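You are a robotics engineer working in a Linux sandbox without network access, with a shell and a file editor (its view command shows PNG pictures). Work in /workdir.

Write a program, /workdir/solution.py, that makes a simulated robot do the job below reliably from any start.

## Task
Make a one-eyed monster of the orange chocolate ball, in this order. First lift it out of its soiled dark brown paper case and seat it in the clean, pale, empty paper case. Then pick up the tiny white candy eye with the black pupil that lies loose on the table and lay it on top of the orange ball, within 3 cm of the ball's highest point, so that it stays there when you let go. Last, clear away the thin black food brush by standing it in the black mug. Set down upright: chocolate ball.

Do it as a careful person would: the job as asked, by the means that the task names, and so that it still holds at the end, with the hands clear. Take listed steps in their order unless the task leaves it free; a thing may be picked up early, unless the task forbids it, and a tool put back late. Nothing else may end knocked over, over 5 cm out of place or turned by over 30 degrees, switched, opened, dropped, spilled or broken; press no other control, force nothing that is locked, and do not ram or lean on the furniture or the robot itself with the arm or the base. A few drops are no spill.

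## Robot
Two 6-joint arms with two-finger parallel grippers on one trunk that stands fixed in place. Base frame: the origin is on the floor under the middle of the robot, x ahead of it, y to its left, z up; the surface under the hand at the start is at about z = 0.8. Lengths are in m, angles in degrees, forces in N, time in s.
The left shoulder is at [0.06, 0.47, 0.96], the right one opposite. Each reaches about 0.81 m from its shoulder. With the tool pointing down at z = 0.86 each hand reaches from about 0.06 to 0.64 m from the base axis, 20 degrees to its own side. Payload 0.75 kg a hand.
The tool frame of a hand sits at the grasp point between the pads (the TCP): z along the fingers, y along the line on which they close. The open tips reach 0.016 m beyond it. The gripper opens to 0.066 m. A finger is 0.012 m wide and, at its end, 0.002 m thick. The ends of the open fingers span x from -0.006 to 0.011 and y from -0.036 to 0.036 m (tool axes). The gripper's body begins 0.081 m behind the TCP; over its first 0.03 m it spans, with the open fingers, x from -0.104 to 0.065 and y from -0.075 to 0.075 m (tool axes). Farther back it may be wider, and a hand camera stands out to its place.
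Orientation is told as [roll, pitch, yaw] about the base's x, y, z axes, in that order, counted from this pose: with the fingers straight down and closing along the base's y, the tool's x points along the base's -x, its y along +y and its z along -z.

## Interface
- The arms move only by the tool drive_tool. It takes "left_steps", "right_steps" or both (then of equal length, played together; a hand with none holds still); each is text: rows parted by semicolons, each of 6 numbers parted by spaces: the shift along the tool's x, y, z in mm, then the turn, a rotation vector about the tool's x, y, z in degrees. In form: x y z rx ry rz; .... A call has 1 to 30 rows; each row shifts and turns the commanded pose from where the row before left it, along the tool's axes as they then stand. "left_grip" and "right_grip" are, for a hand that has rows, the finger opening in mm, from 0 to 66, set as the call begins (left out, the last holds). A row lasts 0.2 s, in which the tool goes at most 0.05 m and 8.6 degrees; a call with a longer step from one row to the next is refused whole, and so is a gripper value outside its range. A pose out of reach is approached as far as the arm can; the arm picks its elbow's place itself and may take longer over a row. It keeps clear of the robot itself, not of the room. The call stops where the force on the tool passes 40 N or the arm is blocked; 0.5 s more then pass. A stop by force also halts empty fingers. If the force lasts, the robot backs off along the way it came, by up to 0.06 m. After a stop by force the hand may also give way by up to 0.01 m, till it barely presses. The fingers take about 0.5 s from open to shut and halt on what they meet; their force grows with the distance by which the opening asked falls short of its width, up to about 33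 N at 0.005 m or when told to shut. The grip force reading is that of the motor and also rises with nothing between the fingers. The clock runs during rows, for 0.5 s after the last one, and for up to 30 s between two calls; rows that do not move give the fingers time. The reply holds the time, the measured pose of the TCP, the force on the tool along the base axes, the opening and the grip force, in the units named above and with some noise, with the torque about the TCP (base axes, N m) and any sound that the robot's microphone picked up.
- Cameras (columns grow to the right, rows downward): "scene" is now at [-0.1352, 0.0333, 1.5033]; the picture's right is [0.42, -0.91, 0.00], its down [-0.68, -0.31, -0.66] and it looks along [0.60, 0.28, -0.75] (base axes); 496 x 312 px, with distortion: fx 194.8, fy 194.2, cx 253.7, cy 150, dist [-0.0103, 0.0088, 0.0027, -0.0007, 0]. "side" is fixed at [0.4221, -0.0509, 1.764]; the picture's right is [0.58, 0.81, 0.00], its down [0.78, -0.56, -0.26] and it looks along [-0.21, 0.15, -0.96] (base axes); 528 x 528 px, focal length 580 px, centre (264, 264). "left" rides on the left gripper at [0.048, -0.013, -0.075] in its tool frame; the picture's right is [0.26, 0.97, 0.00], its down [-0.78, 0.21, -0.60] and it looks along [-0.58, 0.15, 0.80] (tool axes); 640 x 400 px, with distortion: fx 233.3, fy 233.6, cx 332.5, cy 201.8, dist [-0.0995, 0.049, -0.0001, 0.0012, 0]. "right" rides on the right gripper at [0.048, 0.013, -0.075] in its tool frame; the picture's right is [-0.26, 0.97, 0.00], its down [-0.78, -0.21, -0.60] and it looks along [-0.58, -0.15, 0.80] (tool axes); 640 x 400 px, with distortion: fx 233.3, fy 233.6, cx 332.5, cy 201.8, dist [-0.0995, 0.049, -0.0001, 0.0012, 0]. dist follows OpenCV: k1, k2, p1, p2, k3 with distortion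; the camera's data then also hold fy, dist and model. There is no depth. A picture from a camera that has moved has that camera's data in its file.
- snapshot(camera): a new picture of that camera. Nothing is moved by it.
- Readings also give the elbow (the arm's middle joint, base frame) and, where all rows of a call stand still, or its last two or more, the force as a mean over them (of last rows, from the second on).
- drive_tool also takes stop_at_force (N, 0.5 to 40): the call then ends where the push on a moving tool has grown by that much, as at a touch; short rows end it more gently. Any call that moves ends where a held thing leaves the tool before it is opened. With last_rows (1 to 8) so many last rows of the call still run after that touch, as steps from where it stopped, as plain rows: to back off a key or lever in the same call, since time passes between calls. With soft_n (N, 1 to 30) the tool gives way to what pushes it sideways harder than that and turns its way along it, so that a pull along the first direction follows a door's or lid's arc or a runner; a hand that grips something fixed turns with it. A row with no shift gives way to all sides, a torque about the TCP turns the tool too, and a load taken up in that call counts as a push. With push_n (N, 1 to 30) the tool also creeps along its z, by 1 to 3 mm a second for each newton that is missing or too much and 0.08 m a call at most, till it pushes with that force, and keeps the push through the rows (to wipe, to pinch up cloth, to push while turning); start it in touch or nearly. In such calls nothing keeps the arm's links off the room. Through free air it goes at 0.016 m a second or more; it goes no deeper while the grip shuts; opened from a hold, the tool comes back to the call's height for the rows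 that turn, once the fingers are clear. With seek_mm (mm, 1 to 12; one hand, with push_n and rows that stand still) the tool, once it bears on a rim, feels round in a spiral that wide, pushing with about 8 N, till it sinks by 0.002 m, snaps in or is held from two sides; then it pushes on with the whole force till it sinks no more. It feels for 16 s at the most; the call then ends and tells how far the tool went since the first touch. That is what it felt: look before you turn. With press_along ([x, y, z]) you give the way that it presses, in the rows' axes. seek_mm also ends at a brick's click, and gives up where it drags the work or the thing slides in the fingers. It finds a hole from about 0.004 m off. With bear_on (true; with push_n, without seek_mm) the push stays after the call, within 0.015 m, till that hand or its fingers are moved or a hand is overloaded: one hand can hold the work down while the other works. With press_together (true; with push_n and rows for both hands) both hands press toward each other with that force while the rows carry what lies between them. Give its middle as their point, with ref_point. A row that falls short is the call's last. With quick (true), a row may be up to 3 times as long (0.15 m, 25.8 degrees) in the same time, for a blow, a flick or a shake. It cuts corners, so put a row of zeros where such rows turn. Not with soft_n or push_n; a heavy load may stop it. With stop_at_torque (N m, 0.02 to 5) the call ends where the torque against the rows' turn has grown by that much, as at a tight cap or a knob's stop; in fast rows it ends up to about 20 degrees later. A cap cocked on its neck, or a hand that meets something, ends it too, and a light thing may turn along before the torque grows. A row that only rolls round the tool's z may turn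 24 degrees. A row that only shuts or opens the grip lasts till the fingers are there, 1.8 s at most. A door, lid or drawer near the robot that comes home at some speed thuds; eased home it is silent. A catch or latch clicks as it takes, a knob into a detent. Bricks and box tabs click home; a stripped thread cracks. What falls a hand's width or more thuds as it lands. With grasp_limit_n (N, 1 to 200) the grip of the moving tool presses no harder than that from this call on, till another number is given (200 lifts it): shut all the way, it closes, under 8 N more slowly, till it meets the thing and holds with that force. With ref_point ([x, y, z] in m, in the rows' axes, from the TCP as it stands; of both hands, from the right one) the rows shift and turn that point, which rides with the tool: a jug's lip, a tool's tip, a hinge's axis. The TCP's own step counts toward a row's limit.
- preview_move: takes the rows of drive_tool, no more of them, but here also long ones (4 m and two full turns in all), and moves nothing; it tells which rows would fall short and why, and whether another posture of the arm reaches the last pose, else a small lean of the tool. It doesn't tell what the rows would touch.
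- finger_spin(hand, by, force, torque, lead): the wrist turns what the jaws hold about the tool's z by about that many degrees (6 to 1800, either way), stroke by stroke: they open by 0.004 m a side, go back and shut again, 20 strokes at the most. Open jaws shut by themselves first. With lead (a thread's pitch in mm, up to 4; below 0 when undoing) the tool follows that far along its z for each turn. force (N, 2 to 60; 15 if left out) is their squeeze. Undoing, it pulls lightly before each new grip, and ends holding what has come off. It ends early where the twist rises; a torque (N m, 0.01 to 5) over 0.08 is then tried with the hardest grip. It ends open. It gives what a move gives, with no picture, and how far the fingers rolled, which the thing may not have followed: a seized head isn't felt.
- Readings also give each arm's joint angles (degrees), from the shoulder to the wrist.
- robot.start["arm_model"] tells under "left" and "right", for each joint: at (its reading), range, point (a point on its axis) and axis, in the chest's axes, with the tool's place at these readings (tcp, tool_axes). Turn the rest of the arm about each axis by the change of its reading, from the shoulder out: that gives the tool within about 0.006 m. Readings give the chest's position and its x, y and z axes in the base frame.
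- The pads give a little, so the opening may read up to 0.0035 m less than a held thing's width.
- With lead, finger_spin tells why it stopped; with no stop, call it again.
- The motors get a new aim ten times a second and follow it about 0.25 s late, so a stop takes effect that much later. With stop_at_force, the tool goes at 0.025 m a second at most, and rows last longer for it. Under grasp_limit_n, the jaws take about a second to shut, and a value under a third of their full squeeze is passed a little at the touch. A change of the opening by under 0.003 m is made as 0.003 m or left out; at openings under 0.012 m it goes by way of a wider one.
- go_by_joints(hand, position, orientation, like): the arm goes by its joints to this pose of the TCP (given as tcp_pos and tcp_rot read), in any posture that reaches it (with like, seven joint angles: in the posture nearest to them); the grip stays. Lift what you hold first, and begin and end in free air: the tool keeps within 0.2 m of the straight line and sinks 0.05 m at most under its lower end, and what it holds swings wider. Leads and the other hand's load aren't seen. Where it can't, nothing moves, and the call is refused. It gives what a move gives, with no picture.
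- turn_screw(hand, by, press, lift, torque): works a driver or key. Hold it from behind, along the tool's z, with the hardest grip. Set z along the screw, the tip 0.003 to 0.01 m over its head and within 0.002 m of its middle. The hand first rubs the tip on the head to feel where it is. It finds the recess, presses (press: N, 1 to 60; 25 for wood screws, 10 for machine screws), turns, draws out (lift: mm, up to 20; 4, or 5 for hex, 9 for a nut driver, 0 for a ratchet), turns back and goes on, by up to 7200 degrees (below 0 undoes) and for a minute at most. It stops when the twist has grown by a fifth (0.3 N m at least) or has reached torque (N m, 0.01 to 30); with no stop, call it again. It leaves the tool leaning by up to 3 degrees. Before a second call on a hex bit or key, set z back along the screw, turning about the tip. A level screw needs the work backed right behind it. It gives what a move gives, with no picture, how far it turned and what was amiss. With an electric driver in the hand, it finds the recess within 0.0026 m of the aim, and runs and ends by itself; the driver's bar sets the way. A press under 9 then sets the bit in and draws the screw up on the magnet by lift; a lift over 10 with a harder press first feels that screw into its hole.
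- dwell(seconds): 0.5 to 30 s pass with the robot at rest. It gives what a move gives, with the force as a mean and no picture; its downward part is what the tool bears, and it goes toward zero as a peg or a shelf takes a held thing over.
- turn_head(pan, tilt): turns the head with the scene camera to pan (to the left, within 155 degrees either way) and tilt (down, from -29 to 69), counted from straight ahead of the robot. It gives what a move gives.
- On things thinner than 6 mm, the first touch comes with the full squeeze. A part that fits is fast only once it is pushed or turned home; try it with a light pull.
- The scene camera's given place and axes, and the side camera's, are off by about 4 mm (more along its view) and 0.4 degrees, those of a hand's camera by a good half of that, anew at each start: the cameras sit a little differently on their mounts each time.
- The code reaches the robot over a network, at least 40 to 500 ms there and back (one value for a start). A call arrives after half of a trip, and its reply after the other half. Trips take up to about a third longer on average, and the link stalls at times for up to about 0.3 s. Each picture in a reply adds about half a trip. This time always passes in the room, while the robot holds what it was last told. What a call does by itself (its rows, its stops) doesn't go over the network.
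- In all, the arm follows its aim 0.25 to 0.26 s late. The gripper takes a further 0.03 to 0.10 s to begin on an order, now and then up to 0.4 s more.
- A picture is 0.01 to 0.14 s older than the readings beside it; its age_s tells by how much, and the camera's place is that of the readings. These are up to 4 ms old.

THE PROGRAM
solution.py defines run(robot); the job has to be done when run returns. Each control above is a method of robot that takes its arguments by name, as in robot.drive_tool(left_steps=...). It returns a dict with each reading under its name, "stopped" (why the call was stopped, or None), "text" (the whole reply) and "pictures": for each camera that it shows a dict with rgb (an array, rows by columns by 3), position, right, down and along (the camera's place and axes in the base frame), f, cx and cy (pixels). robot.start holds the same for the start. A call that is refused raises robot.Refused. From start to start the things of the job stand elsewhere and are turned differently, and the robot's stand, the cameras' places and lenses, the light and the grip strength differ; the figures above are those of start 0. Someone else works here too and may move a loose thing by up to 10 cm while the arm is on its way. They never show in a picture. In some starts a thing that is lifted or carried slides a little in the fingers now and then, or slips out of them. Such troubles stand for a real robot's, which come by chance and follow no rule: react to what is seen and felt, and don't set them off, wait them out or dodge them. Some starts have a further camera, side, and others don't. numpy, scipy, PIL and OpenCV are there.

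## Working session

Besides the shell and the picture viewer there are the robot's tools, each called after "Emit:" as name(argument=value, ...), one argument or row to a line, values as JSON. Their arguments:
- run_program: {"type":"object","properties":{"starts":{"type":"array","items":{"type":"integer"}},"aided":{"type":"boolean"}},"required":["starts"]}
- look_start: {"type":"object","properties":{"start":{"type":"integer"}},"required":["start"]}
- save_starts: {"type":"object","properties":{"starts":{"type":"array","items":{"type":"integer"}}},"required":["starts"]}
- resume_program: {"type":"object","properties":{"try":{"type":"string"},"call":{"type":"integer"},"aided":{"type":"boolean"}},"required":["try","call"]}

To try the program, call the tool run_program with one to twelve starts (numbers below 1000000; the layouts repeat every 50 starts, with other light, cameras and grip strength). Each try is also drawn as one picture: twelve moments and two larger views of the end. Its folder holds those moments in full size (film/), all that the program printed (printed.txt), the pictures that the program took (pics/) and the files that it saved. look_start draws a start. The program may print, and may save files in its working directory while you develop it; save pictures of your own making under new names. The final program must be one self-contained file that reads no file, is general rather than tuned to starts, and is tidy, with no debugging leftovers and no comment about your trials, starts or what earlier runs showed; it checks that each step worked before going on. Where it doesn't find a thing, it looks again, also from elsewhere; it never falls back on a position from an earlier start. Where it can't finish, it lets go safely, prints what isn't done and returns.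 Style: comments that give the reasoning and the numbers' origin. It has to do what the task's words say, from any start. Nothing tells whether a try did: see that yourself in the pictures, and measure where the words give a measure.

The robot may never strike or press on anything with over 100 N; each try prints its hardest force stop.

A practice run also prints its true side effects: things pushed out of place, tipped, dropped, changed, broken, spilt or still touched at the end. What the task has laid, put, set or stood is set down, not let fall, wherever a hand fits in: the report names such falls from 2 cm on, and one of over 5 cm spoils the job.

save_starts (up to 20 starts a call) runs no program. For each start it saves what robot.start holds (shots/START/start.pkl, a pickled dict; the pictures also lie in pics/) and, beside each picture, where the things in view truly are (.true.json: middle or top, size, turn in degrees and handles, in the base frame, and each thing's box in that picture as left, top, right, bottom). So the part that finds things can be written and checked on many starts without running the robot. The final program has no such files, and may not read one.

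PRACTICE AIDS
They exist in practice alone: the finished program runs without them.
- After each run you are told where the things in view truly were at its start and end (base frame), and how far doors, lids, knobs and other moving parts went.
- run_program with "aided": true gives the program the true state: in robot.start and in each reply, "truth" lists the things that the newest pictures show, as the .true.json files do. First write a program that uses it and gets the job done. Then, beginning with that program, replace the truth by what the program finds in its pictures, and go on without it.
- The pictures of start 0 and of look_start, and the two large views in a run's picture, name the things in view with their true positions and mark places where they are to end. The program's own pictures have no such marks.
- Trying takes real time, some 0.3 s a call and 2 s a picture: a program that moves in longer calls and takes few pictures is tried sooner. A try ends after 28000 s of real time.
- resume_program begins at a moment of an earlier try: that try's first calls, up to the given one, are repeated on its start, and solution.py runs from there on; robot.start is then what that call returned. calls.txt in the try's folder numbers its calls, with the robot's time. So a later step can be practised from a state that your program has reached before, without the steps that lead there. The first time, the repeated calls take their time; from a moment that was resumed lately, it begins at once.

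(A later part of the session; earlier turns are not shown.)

```bash
cd /workdir && ls && cat final.sh build.sh && wc -l src/*.py && cat e84.py 2>/dev/null | head -80
```

```text
__pycache__
allv.py
build.sh
caserows.pkl
common.py
dev.sh
disc.pkl
e1.py
e40.py
e41.py
e42.py
e43.py
e44.py
e45.py
e46.py
e47.py
e48.py
e49.py
e50.py
e51.py
e52.py
e53.py
e54.py
e55.py
e56.py
e57.py
e58.py
e59.py
e60.py
e61.py
e62.py
e63.py
e64.py
e65.py
e66.py
e67.py
e68.py
e69.py
e70.py
e71.py
e72.py
e73.py
e74.py
e75.py
e76.py
e77.py
e78.py
e79.py
e80.py
e81.py
e82.py
e83.py
e84.py
ed.py
ev.py
fallen.pkl
fallen2.pkl
feet.pkl
final.sh
final_v1.py.bak
fing.py
fing2.py
fingfit.pkl
handviews.pkl
hv.py
jl.py
lg.py
lib.py
map.npy
mont.py
mugrows.pkl
mugviews.pkl
offl.py
old
old50.py
pics
plot.py
pm.py
poses.pkl
pv.py
pw.py
rel.pkl
rel2.pkl
rp.py
rpl.py
runs
shots
sm.py
solution.py
src
start0
t1.py
t10.py
t11.py
t12.py
t13.py
t14.py
t15.py
t16.py
t17.py
t18.py
t19.py
t2.py
t20.py
t21.py
t22.py
t23.py
t24.py
t25.py
t26.py
t27.py
t28.py
t29.py
t3.py
t30.py
t31.py
t32.py
t33.py
t34.py
t35.py
t36.py
t37.py
t38.py
t39.py
t4.py
t40.py
t41.py
t42.py
t43.py
t44.py
t45.py
t46.py
t47.py
t48.py
t49.py
t5.py
t50.py
t51.py
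t52.py
t53.py
t54.py
t55.py
t56.py
t6.py
t60.py
t61.py
t62.py
t63.py
t64.py
t65.py
t66.py
t67.py
t68.py
t69.py
t7.py
t70.py
t71.py
t72.py
t73.py
t74.py
t75.py
t76.py
t77.py
t78.py
t79.py
t8.py
t80.py
t81.py
t82.py
t83.py
t84.py
t85.py
t86.py
t87.py
t88.py
t89.py
t9.py
t90.py
t91.py
t92.py
t93.py
tmap.py
vis0.py
x1.py
x2.py
x3.py
x4.py
x5.py
x6.py
x7.py
x8.py
#!/bin/bash
cd /workdir; ./build.sh lib; grep -v '# DEV$' lib.py | python -c "import sys;print(sys.stdin.read().rstrip())" > ${1:-solution.py}
#!/bin/bash
# usage: build.sh [extra dev files]
cd /workdir
cat $(ls src/[a-y]_*.py src/[a-y][0-9]_*.py | LC_ALL=C sort) > lib.py
[ "$1" = lib ] || cat lib.py "$@" > solution.py
    18 src/a_head.py
   132 src/b_const.py
   123 src/c_view.py
   309 src/d_arm.py
   139 src/e_cal.py
    98 src/f1_ball.py
    99 src/f2_eye.py
   140 src/f3_case.py
   103 src/f4_brush.py
   131 src/g_room.py
   333 src/h_work.py
   644 src/i_job.py
    49 src/z_dev.py
  2318 total
from ed import *
sub('f2_eye.py','''    return [(6 * clearness[r, c], grid[r, c]) for r, c in peaks(clearness * ~orange(rgb), 0.025, 10)]
''','''    backs = [(6 * clearness[r, c], grid[r, c]) for r, c in peaks(clearness * ~orange(rgb), 0.025, 10)]
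    # A cell of the lace is a pale disc, too, but a fainter one than the eye would be there.
    return [(score, place) for score, place in backs
            if score > 0.35 or not wary or view.threads(place, 0.016) < 0.06]
''')
sub('i_job.py','''        """Draw the eye toward the robot with the fingertips as a fork, 7 mm apart."""''','''        """Draw the eye nearer with the fingertips as a fork, 7 mm apart; False if there is no room."""''')
sub('i_job.py','''        if merit < -5:
            raise self.cornered("eye")
        tip = tip + at_height(self.inspect(arm, "eye", tip, tool, 7) - eye, 0)''','''        if merit < -5:
            return False
        tip = tip + at_height(self.inspect(arm, "eye", tip, tool, 7) - eye, 0)''')
sub('i_job.py','''        room.note("eye", room.at["eye"] + stroke - 0.007 * unit(stroke))
''','''        room.note("eye", room.at["eye"] + stroke - 0.007 * unit(stroke))
        return True
''')
between('i_job.py','''        # Behind the ball, it may take more''','''        top =''','''        if eye[0] > room.at["ball"][0]:
            # Far back a hand has to lean. Beyond 20 degrees it grips the eye badly, beyond 30 not at all.
            lean = next((round(np.degrees(lean)) for lean in LEANS for arm in self.arms
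                         if best(room.grasps(arm, eye, lean, flat_grasp, AJAR))[0] > -5), 90)
            if lean > 20 and self.rake_eye(eye):
                return
            if lean > 30:
                raise self.cornered("eye")
''')
```

```bash
cd /workdir && ./final.sh /tmp/final.py && python /tmp/unused.py /tmp/final.py; awk 'length>110' /tmp/final.py | wc -l; diff final_v1.py.bak /tmp/final.py; cat x7.py; cat src/z_dev.py
```

```text
0
830d829
<     clearness = (darkest - plan - wary * (mean - darkest)) / mean
832,833c831,833
<     clearness *= valid & (np.linalg.norm(grid - view.place, axis=-1) < view.f * PUPIL_R / 1.4)
<     clearness *= mean > 0.22 * view.wood()
---
>     valid &= np.linalg.norm(grid - view.place, axis=-1) < view.f * PUPIL_R / 1.4
>     valid &= mean > 0.22 * view.wood()
>     clearness = valid * (darkest - plan - wary * (mean - darkest)) / mean
840a841,850
>     # On the lace, the dark behind the dome breaks the ring. But there its near side is, all along,
>     # lighter than what lies round it, which that of no crossing is.
>     cells = tuple(peaks(cv2.erode(valid.astype(np.uint8), disc(8)) * (1 - plan / mean), 0.15, 10).T)
>     if cells[0].size:
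>         places, grey = grid[cells], blur(view.grey, 0.6)
>         near = np.arctan2(*(view.place - places).T[1::-1])[:, None] + np.radians(np.arange(-105, 106, 15))
>         arc = view.sample(grey, places[:, None] + 0.0039 * heading(near))
>         ground = np.percentile(view.sample(grey, places[:, None] + 0.009 * circle(32)), 75, axis=1)
>         dots += zip(np.minimum((arc.min(1) - plan[cells]) / arc.mean(1), 2 * (arc.min(1) / ground - 0.95)),
>                     places)
860c870,873
<     return [(6 * clearness[r, c], grid[r, c]) for r, c in peaks(clearness * ~orange(rgb), 0.025, 10)]
---
>     backs = [(6 * clearness[r, c], grid[r, c]) for r, c in peaks(clearness * ~orange(rgb), 0.025, 10)]
>     # A cell of the lace is a pale disc, too, but a fainter one than the eye would be there.
>     return [(score, place) for score, place in backs
>             if score > 0.35 or not wary or view.threads(place, 0.016) < 0.06]
1910a1924,1945
>     def rake_eye(self, eye):
>         """Draw the eye nearer with the fingertips as a fork, 7 mm apart; False if there is no room."""
>         room, options = self.room, []
>         for arm, lean, turn, length in itertools.product(self.arms, LEANS, range(-60, 61, 10), (0.025, 0.05)):
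>             yaw = arm.bearing(eye) + np.radians(turn)
>             tool, stroke = attitude(yaw, lean), -length * heading(yaw)
>             # The fingers overhang the dome by up to 7 mm, and its place may be 5 mm off.
>             tip = flat_grasp(eye + 0.012 * heading(yaw), tool)
>             merit = room.merit(arm, approach(tip, tool) + [(tip + stroke, tool)], hand_points(0.007), ["eye"])
>             options.append((merit - lean / 2 - abs(turn) / 200 - 20 * stroke[0], arm, tip, tool, stroke))
>         merit, arm, tip, tool, stroke = best(options)
>         if merit < -5:
>             return False
>         tip = tip + at_height(self.inspect(arm, "eye", tip, tool, 7) - eye, 0)
>         arm.slide(tip + 0.012 * UP, tool, within=0.002)
>         arm.lower(tip, tool)
>         # Aimed 2 mm into the table, the tips stay on it while the joints change their direction.
>         arm.slide(arm.pose()[0] + stroke - 0.002 * UP, tool, step=0.004, free=False)
>         arm.rise(0.045)
>         room.note("eye", room.at["eye"] + stroke - 0.007 * unit(stroke))
>         return True
> 
1951a1987,1994
>         if eye[0] > room.at["ball"][0]:
>             # Far back a hand has to lean. Beyond 20 degrees it grips the eye badly, beyond 30 not at all.
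>             lean = next((round(np.degrees(lean)) for lean in LEANS for arm in self.arms
>                          if best(room.grasps(arm, eye, lean, flat_grasp, AJAR))[0] > -5), 90)
>             if lean > 20 and self.rake_eye(eye):
>                 return
>             if lean > 30:
>                 raise self.cornered("eye")


# test hook: the first carry leaves the eye far back, on the lace
_carry = Job.carry_low
def _far(self, arm, tip, tool):
    if self.__dict__.setdefault('drops', 0):
        return _carry(self, arm, tip, tool)
    self.drops += 1
    rng = np.random.default_rng(int(abs(tip[0] * 1e6)))
    for _ in range(200):
        spot = np.array([rng.uniform(0.55, 0.605), rng.uniform(-0.15, 0.22), TABLE + 0.004])
        if min(apart(spot, middle_of(p)) for p in self.room.at.values()) < 0.075:
            continue
        m, t = best((m - lean, t) for lean in LEANS for m, t in self.room.grasps(arm, spot, lean, flat_grasp, AJAR))
        if m > -3:
            break
    print('TEST spot', 1000 * spot, np.degrees(lean_of(t)))
    self.hover(arm, spot + 0.03 * UP, t)
    arm.lower(spot + 0.002 * UP, t)
    arm.grip(24); arm.rise(0.02); arm.grip(0)
    raise Trouble('TEST drop')
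Job.carry_low = _far
Job.stow_brush = lambda self: None
Job.brush_is_in_mug = lambda self: True
_achieve = Job.achieve
Job.achieve = lambda self, step, check, needs=(), attempts=6: _achieve(self, step, check, needs, min(attempts, 10))
Job.fish_eye = lambda self: False


RESUME = None
EXP = None
JOBS = []
_init = Worker.__init__
def _init2(self, robot):
    _init(self, robot); JOBS.append(self)
Worker.__init__ = _init2
class Done(BaseException): pass
_run = run
def run(robot):
    import pickle, traceback, sys
    log, old, start = [], [], robot.start
    if RESUME:
        start, old = pickle.load(open('/workdir/runs/%s/log.pkl' % RESUME[0], 'rb'))
        old = old[:RESUME[1]]
    class W:
        Refused = robot.Refused
        def __getattr__(s, name):
            def call(**kw):
                if len(log) < len(old):
                    assert old[len(log)][0] == name, (len(log), name, old[len(log)][0])
                    log.append(old[len(log)]); return log[-1][2]
                if EXP and len(log) == len(old) and JOBS:
                    EXP(JOBS.pop()); raise Done
                try:
                    r = getattr(robot, name)(**kw)
                except robot.Refused as e:
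                    log.append((name, kw, e.args)); raise
                log.append((name, kw, r)); return r
            return call
    W.start = start
    np.set_printoptions(precision=2, suppress=True, linewidth=200)
    class Out:
        fresh = True
        def write(s, t):
            if s.fresh and t.strip(): out.write('%3d ' % len(log))
            out.write(t); s.fresh = t.endswith('\n')
        def flush(s): pass
    out = open('out.txt', 'w'); so = sys.stdout; sys.stdout = Out()
    try:
        _run(W())
    except Done:
        pass
    finally:
        sys.stdout = so; out.close()
        pickle.dump((start, log), open('log.pkl', 'wb'))
        print(''.join(l for l in open('out.txt') if l[4:5] != '#')[-700:])
```

```bash
cd /workdir && ./build.sh src/z_dev.py x7.py && python -c "import ast;ast.parse(open('solution.py').read());print('ok')" && sed -n 1,700p src/i_job.py | sed -n 235,470p
```

```text
ok
            for score, place in self.find("eye", view)[:1]:
                print("# search eye", [score, 1000 * place])  # DEV
                # A faint sight may be a speck, unless it shows in the same place from elsewhere.
                if score > 0.3 or any(self.find("eye", other, around(place, 0.007))
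                                      for other in self.views_of(place, 0.18)):
                    return room.note("eye", place)
            blots += [(score, place, view) for score, place in self.new_blots(view)]
            print("# blots", [(score, 1000 * place[:2]) for score, place, v in blots if v is view])  # DEV
            if len(agreed(blots)) >= 2:
                blot = agreed(blots)[-1][1]
                blots = [sight for sight in blots if apart(sight[1], blot) > MOVED]
                close = [place for other in self.views_of(blot, 0.18)
                         for _, place in self.new_blots(other, around(blot, MOVED))[:1]]
                print("# close", 1000 * blot, 1000 * np.array(close).ravel())  # DEV
                if len(close) >= 2:
                    self.topple_eye(np.mean(close, 0))
        raise Missing("the eye is nowhere to be seen")

    def nudge(self, stroke, mm, without, shun=np.zeros(3)):
        """Draw the fingertips slowly along the table; False if no hand has room for it.

        stroke gives, for a hand's tool axes, the places that they pass. The jaws are set across shun.
        """
        room, options = self.room, []
        for arm, turn, lean in itertools.product(self.arms, range(-60, 61, 15), (10, 25)):
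            tool = attitude(arm.bearing(stroke(np.eye(3))[0]) + np.radians(turn), np.radians(lean))
            poses = [(at_height(place, z), tool) for place in stroke(tool) for z in (place[2], SAFE_Z)]
            merit = room.merit(arm, poses, hand_points(mm / 1000), without)
            options.append((merit - lean / 30 - 3 * abs(tool[:, 1] @ shun), arm, tool))
        merit, arm, tool = best(options)
        if merit < -5:
            return False
        places = stroke(tool)
        self.hover(arm, at_height(places[0], SAFE_Z), tool)
        arm.grip(mm, 8)
        arm.slide(places[0] + 0.012 * UP, tool, within=0.002)
        arm.slide(places[0], tool, step=0.004, within=0.0015)
        for place in [*places[1:], places[-1] + 0.005 * unit(places[-2] - places[-1]) + 0.01 * UP]:
            arm.slide(place, tool, step=0.004, free=False)
        arm.rise(0.045)
        return True

    def topple_eye(self, blot):
        """Take a new blot for the eye on its edge, and push it over with the pads, 8 mm up.

        It leans to one side, and pushed from there it only slides; so the pads go to and fro.
        Along its plane it only rolls; the next push then goes across the way that it has rolled.
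        """
        room = self.room
        rolled = at_height(blot - room.knots[-1], 0) if room.knots else np.zeros(3)
        shun = unit(rolled) if 0 < np.linalg.norm(rolled) < 0.06 else np.zeros(3)
        room.knots.append(blot)     # if it doesn't move, it is something else
        self.make_room(blot)
        first = at_height(blot, TABLE + 0.008)
        # It has 20 mm of play between the pads, so the way back pushes it by 6 mm.
        for away in (blot - room.at["ball"], room.at["ball"] - blot):
            if self.nudge(lambda tool: first + np.outer(np.copysign([0, 0.032, 0.006], tool[:, 1] @ away),
                                                        tool[:, 1]), AJAR, (), shun):
                room.lost["eye"] = blot
                raise Trouble("the eye may have stood on its edge")

    def shift_case(self, name, place, length):
        """Push a case by this length away from a place; in all by 35 mm at most, of the 50 allowed."""
        room, case = self.room, self.room.at[name]
        length = min(length, 0.035 - room.pushed[name])
        out, moved = unit(at_height(place - case, 0)), room.on_spot(case)
        # The tips pass over the eye; where they meet the rim, the shut fingers are 15 mm thick.
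        touch = at_height(case, TABLE + 0.016) + (CASE_R + 0.0075) * out
        stroke = (touch + 0.012 * out, touch - length * out)
        if length > 0.005 and self.nudge(lambda _: stroke, 0, moved + ["eye"]):
            room.pushed[name] += length
            room.at.update({name: room.at[name] - length * out for name in moved})

    def make_room(self, eye):
        for name in CASES:      # 60 mm from a case's axis the open fingers have room from most sides
            spare = apart(self.room.at[name], eye) - 2 * self.room.daring
            if spare < 0.05:
                self.shift_case(name, eye, min(0.062 - spare, 0.025))

    def look_under(self, name, hint):
        """Pictures of what a case's rim has hidden on the side toward hint."""
        case = self.room.at[name]
        self.shift_case(name, hint, 0.025)
        yield from self.views_of(at_height(case, TABLE) + 0.035 * unit(at_height(hint - case, 0)), 0.18)

    def rake_eye(self, eye):
        """Draw the eye nearer with the fingertips as a fork, 7 mm apart; False if there is no room."""
        room, options = self.room, []
        for arm, lean, turn, length in itertools.product(self.arms, LEANS, range(-60, 61, 10), (0.025, 0.05)):
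            yaw = arm.bearing(eye) + np.radians(turn)
            tool, stroke = attitude(yaw, lean), -length * heading(yaw)
            # The fingers overhang the dome by up to 7 mm, and its place may be 5 mm off.
            tip = flat_grasp(eye + 0.012 * heading(yaw), tool)
            merit = room.merit(arm, approach(tip, tool) + [(tip + stroke, tool)], hand_points(0.007), ["eye"])
            options.append((merit - lean / 2 - abs(turn) / 200 - 20 * stroke[0], arm, tip, tool, stroke))
        merit, arm, tip, tool, stroke = best(options)
        print("# plan rake", merit, arm.side, np.degrees(lean_of(tool)), 1000 * stroke)  # DEV
        if merit < -5:
            return False
        tip = tip + at_height(self.inspect(arm, "eye", tip, tool, 7) - eye, 0)
        arm.slide(tip + 0.012 * UP, tool, within=0.002)
        arm.lower(tip, tool)
        # Aimed 2 mm into the table, the tips stay on it while the joints change their direction.
        arm.slide(arm.pose()[0] + stroke - 0.002 * UP, tool, step=0.004, free=False)
        arm.rise(0.045)
        room.note("eye", room.at["eye"] + stroke - 0.007 * unit(stroke))
        return True

    def take_eye(self, arm, pick):
        """Grip the eye by its rim; returns where the middle of its base then is, in tool axes."""
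        room, eye = self.room, at_height(self.room.at["eye"], TABLE)
        eye = at_height(self.inspect(arm, "eye", flat_grasp(eye, pick), pick, AJAR), TABLE)
        views = [arm.view]

        def look_again(floor):
            """The fingers' shadows may blot it out or mimic it; then an earlier look has to do."""
            views.insert(0, arm.look())
            places = (place for view in views
                      for score, place in find_eyes(view, around(eye, MOVED), floor + EYE_H, wary=False)
                      if score > 0.17 + 20 * apart(place, eye))
            return at_height(next(places, eye), floor)

        arm.slide(flat_grasp(eye, pick) + 0.012 * UP, pick, within=0.0015)
        eye = look_again(TABLE)
        for _ in range(6):
            tip = flat_grasp(eye, pick)
            arm.slide(tip + 0.008 * UP, pick, within=0.0015)
            if not arm.lower(tip, pick):
                raise Trouble("the fingers don't meet the table")
            # The touch tells the table's height as this arm reads it, and so the eye's distance.
            eye = look_again(eye[2] + arm.pose()[0][2] - tip[2])
            miss = (flat_grasp(eye, pick) - arm.pose()[0]) @ pick
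            print("# eye miss", 1000 * miss, 1000 * eye[2], [[round(float(s), 2) for s, _ in find_eyes(v, around(eye, MOVED), eye[2] + EYE_H, wary=False)[:1]] for v in views])  # DEV
            # The more the pads lean, the less they cover; across, the jaws centre the eye by themselves.
            if abs(miss[0]) < 0.0025 * np.cos(lean_of(pick)) ** 2 and abs(miss[1]) < 0.0045:
                break
            arm.rise(0.008)
        else:
            raise Trouble("the fingers don't come down on either side of the eye")
        held = (eye - arm.pose()[0]) @ arm.pose()[1] * [1, 0, 1]
        # The pads give 1.4 mm. A narrower hold is up on the eye's dome, and would soon slip off it.
        self.pick_up(arm, "eye", EYE_SQUEEZE, (0.0086 - 0.002 * room.whim, 0.012), held[None])
        return held

    def place_eye(self):
        room = self.room
        if "eye" in room.lost:
            self.search_eye()
        eye = at_height(room.at["eye"], TABLE)
        self.make_room(eye)
        if eye[0] > room.at["ball"][0]:
            # Far back a hand has to lean. Beyond 20 degrees it grips the eye badly, beyond 30 not at all.
            lean = next((round(np.degrees(lean)) for lean in LEANS for arm in self.arms
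                         if best(room.grasps(arm, eye, lean, flat_grasp, AJAR))[0] > -5), 90)
            if lean > 20 and self.rake_eye(eye):
                return
            if lean > 30:
                raise self.cornered("eye")
        top = room.at["ball"] + BALL_R * UP
        arm, pick, put = self.plan_transfer("eye", eye, top, flat_grasp, AJAR, eye_cost)
        # Seen from where the eye will be let go, the ball's place shares the arm's errors there.
        ball = self.inspect(arm, "ball", top, put, AJAR)
        arm.slide(ball + (BALL_R + 0.015) * UP, put)
        self.measure("ball", arm.look())
        held = self.take_eye(arm, pick)

        def release_point(ball, tool):
            # Fingers that touch the ball would rock it as they open, and an eye that falls by 4 mm
            # may tumble off. So they stop between the two; heights are known to about 1 mm.
            return ball + (BALL_R + 0.0018) * UP - tool @ held

        def go_to(ball):
            _, tool = best(room.grasps(arm, ball + BALL_R * UP, lean_of(put), flat_grasp, AJAR))
            self.carry_low(arm, release_point(ball, tool) + 0.003 * UP, tool)
            return tool

        ball, put = self.deliver("ball", go_to, lambda _: self.sight("ball", arm.look()))
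        room.note("ball", ball)
        tip = release_point(ball, put)
        for attempt in range(4):
            # At long reach a joint may stick for 6 mm, so here the picture tells more than a touch.
            arm.lower(tip, put, past=0, touch=0.007)
            here = arm.pose()[0]
            print("# over ball", 1000 * (here - tip), False)  # DEV
            if apart(here, tip) < 0.002 + 0.0007 * attempt and here[2] > tip[2] - 0.001:
                break
        self.check_hold()
        self.let_go(ball + (BALL_R + EYE_H) * UP)

    def carry_low(self, arm, tip, tool):
        """Carry the eye along the table, round what is in the way, and up only next to the ball.

        Only the last 4 mm of the fingers hold it. Should it slip out, it drops flat from down
        there, whereas from higher up it would tumble and roll away.
        """
        room, (here, now) = self.room, arm.pose()
        points, turn = np.vstack([hand_points(arm.opening), arm.load]), rotvec(tool @ now.T)
        start = at_height(here, max(self.hold.tip[2], TABLE + 0.002) + 0.012)   # 5 mm over the brush
        # The way up, 65 mm beside the ball's top and over it: shares of those 65 mm, and heights.
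        climb = ((1, -0.025), (0.95, 0.007), (0.5, 0.013), (0, 0.009), (0, 0.002))
        routes = []
        for aside, bow in itertools.product(0.065 * circle(12), (0, 0.04, -0.04, 0.08, -0.08)):
            way = at_height(tip + aside, start[2]) - start
            parts = np.linspace(0, 1, int(np.hypot(np.linalg.norm(way), 2.2 * bow) / 0.02) + 2)
            across = bow * unit(np.cross(UP, way))
            routes.append([(start + part * way + np.sin(np.pi * part) * across, rot(turn * part) @ now)
                           for part in parts]
                          + [(tip + share * aside + z * UP, tool) for share, z in climb])
        for route in sorted(routes, key=len):
            if all(place[0] >= min(room.front + 0.03, start[0])
                   and room.clearance(place, axes, points) > 0.002 for place, axes in route[:-1]):
                path = [arm.joints(*pose) for pose in route]
                if all(q is not None for q in path):
                    print("# low route", len(path))  # DEV
                    return arm.follow(path)
        self.hover(arm, tip + 0.012 * UP, tool)

    def eye_is_on_ball(self):
        """Look at the ball's top if the eye was put there, or slipped out near it."""
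        room = self.room
        last, reach = (room.lost["eye"], 0.07) if "eye" in room.lost else (room.at["eye"], 0.026)
        if apart(last, room.at["ball"]) > reach:
            return False
        for view in itertools.islice(self.views_of(room.at["ball"], 0.2), 3):
            clearness, place = eye_on_ball(view, self.measure("ball", view))
            print("# eye on ball", clearness, 1000 * (place - room.at["ball"]))  # DEV
            if clearness > 0.13:
                room.note("eye", place)
                return True
        if "eye" in room.at:
            room.lose("eye")
        return False

    def fish_eye(self):
        """An eye that fell near the ball and shows nowhere may be under it; False if that is ruled out."""
        room, needs = self.room, ("mug", "ball", "clean case")
```

Emit:
run_program(
  starts=[154,161,157],
  aided=true,
)

```text
start 154: the program ran to its end; ended at 563 s after 267 calls; force stops 0; side effects: none; picture: runs/058_start154/film.png
truly, at the start (base frame, m): chocolate bomb middle [0.48, -0.09, 0.833], turned -90.0 degrees; paper case middle [0.449, 0.045, 0.814], turned -71.0 degrees; candy eye middle [0.323, -0.011, 0.802], turned -52.0 degrees; food brush middle [0.33, 0.2, 0.803], turned -142.0 degrees; mug middle [0.468, 0.299, 0.847], turned 113.0 degrees; soiled paper case middle [0.48, -0.09, 0.814], turned -90.0 degrees; skeleton hand ornament middle [0.698, 0.218, 0.821], turned -90.0 degrees
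truly, at the end (base frame, m): chocolate bomb middle [0.427, 0.031, 0.833], turned -78.0 degrees; paper case middle [0.429, 0.032, 0.814], turned -71.0 degrees; food brush middle [0.33, 0.2, 0.803], turned -142.0 degrees; mug middle [0.468, 0.299, 0.847], turned 113.0 degrees; round piping nozzle middle [0.572, -0.394, 0.814], turned -4.0 degrees; round-tip piping bag middle [0.569, -0.488, 0.82]; soiled paper case middle [0.47, -0.116, 0.814], turned -88.0 degrees; grass piping nozzle middle [0.651, -0.394, 0.814], turned -177.0 degrees; candle remote middle [0.63, 0.57, 0.807], turned -90.0 degrees; grass-tip piping bag middle [0.652, -0.488, 0.821]; right table drawer middle [0.521, -0.27, 0.683], slid to 0.0 (shut 0.0, open 0.36); left table drawer middle [0.521, 0.37, 0.683], slid to 0.0 (shut 0.0, open 0.36)
truly, parts that move: right table drawer slides from 0 (shut) to 360 (open) mm: 0 at the start, 0 to 0 on the way, 0 at the end; left table drawer slides from 0 (shut) to 360 (open) mm: 0 at the start, 0 to 0 on the way, 0 at the end; remote off button slides from 0 (shut) to 2 (open) mm: -0 at the start, -0 to -0 on the way, -0 at the end; remote on button slides from 0 (shut) to 2 (open) mm: -0 at the start, -0 to -0 on the way, -0 at the end; string lights switch slides from -12 (shut) to 0 (open) mm: -0 at the start, -0 to -0 on the way, -0 at the end
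 81 TEST spot [576.36 123.75 804.  ] 29.999999999999996
 91 Trouble: TEST drop
127 Trouble: the eye isn't where it was
263 Giving up: the eye is nowhere to be seen
266 Not done: laying the eye on the ball; standing the brush in the mug

start 161: the program ran to its end; ended at 409 s after 237 calls; force stops 0; side effects: none; picture: runs/058_start161/film.png
truly, at the start (base frame, m): chocolate bomb middle [0.48, -0.04, 0.833], turned -90.0 degrees; paper case middle [0.439, 0.071, 0.814], turned -55.0 degrees; candy eye middle [0.355, 0.084, 0.802], turned 61.0 degrees; food brush middle [0.349, 0.226, 0.803], turned 48.0 degrees; mug middle [0.484, 0.306, 0.847], turned 76.0 degrees; soiled paper case middle [0.48, -0.04, 0.814], turned -90.0 degrees
truly, at the end (base frame, m): chocolate bomb middle [0.44, 0.071, 0.833], turned -86.0 degrees; paper case middle [0.439, 0.071, 0.814], turned -55.0 degrees; candy eye middle [0.44, 0.072, 0.867], turned -45.0 degrees; food brush middle [0.349, 0.226, 0.803], turned 48.0 degrees; mug middle [0.484, 0.306, 0.847], turned 76.0 degrees; round piping nozzle middle [0.572, -0.344, 0.814], turned -4.0 degrees; round-tip piping bag middle [0.569, -0.438, 0.82]; grass piping nozzle middle [0.651, -0.344, 0.814], turned -177.0 degrees; grass-tip piping bag middle [0.652, -0.438, 0.821]; soiled paper case middle [0.48, -0.04, 0.814], turned -90.0 degrees; remote off button middle [0.616, 0.62, 0.815], slid to -0.0 (shut 0.0, open 0.002); left table drawer middle [0.521, 0.42, 0.683], slid to 0.0 (shut 0.0, open 0.36)
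truly, parts that move: remote off button slides from 0 (shut) to 2 (open) mm: -0 at the start, -0 to -0 on the way, -0 at the end; left table drawer slides from 0 (shut) to 360 (open) mm: 0 at the start, 0 to 0 on the way, 0 at the end; right table drawer slides from 0 (shut) to 360 (open) mm: 0 at the start, 0 to 0 on the way, 0 at the end; remote on button slides from 0 (shut) to 2 (open) mm: -0 at the start, -0 to -0 on the way, -0 at the end
 99 TEST spot [589.57  94.98 804.  ] 35.0
109 Trouble: TEST drop
150 Trouble: the eye isn't where it was
188 Trouble: the eye isn't where it was
236 All done.

start 157: the program ran to its end; ended at 290 s after 147 calls; force stops 0; side effects: none; picture: runs/058_start157/film.png
truly, at the start (base frame, m): chocolate bomb middle [0.43, -0.09, 0.833], turned -90.0 degrees; paper case middle [0.395, 0.032, 0.814], turned -3.0 degrees; candy eye middle [0.281, 0.002, 0.802], turned 89.0 degrees; food brush middle [0.269, 0.118, 0.803], turned 60.0 degrees; mug middle [0.424, 0.298, 0.847], turned -175.0 degrees; soiled paper case middle [0.43, -0.09, 0.814], turned -90.0 degrees; left eye of the bomb middle [0.656, 0.06, 0.866], turned -79.0 degrees; skeleton hand ornament middle [0.648, 0.218, 0.821], turned -90.0 degrees; right eye of the bomb middle [0.663, 0.044, 0.866], turned -116.0 degrees
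truly, at the end (base frame, m): chocolate bomb middle [0.393, 0.032, 0.833], turned -79.0 degrees; paper case middle [0.395, 0.032, 0.814], turned -3.0 degrees; candy eye middle [0.395, 0.028, 0.867], turned 121.0 degrees; food brush middle [0.269, 0.118, 0.803], turned 60.0 degrees; mug middle [0.424, 0.298, 0.847], turned -175.0 degrees; round piping nozzle middle [0.522, -0.394, 0.814], turned -4.0 degrees; round-tip piping bag middle [0.519, -0.488, 0.82]; soiled paper case middle [0.43, -0.09, 0.814], turned -90.0 degrees; grass piping nozzle middle [0.601, -0.394, 0.814], turned -177.0 degrees; candle remote middle [0.58, 0.57, 0.807], turned -90.0 degrees; grass-tip piping bag middle [0.602, -0.488, 0.821]; right table drawer middle [0.471, -0.27, 0.683], slid to 0.0 (shut 0.0, open 0.36); left table drawer middle [0.471, 0.37, 0.683], slid to 0.0 (shut 0.0, open 0.36); sponge middle [0.545, 0.72, 0.816]
truly, parts that move: right table drawer slides from 0 (shut) to 360 (open) mm: 0 at the start, 0 to 0 on the way, 0 at the end; left table drawer slides from 0 (shut) to 360 (open) mm: 0 at the start, 0 to 0 on the way, 0 at the end; remote off button slides from 0 (shut) to 2 (open) mm: -0 at the start, -0 to -0 on the way, -0 at the end; remote on button slides from 0 (shut) to 2 (open) mm: -0 at the start, -0 to -0 on the way, -0 at the end; string lights switch slides from -12 (shut) to 0 (open) mm: -0 at the start, -0 to -0 on the way, -0 at the end
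 79 TEST spot [556.26 217.36 804.  ] 45.0
 88 Trouble: TEST drop
146 All done.
```

```bash
cd /workdir && ./final.sh && python /tmp/unused.py solution.py; python -c "import ast;ast.parse(open('solution.py').read());print('ok')"; grep -n 'DEV\|TEST\|truth\|open(\|pickle' solution.py; awk 'length>110' solution.py | wc -l; wc -l solution.py; cp solution.py final_v2.py.bak; md5sum solution.py
```

```text
ok
0
2237 solution.py
43bb0d23807a14b4c3308fa1f4738f1b  solution.py
```

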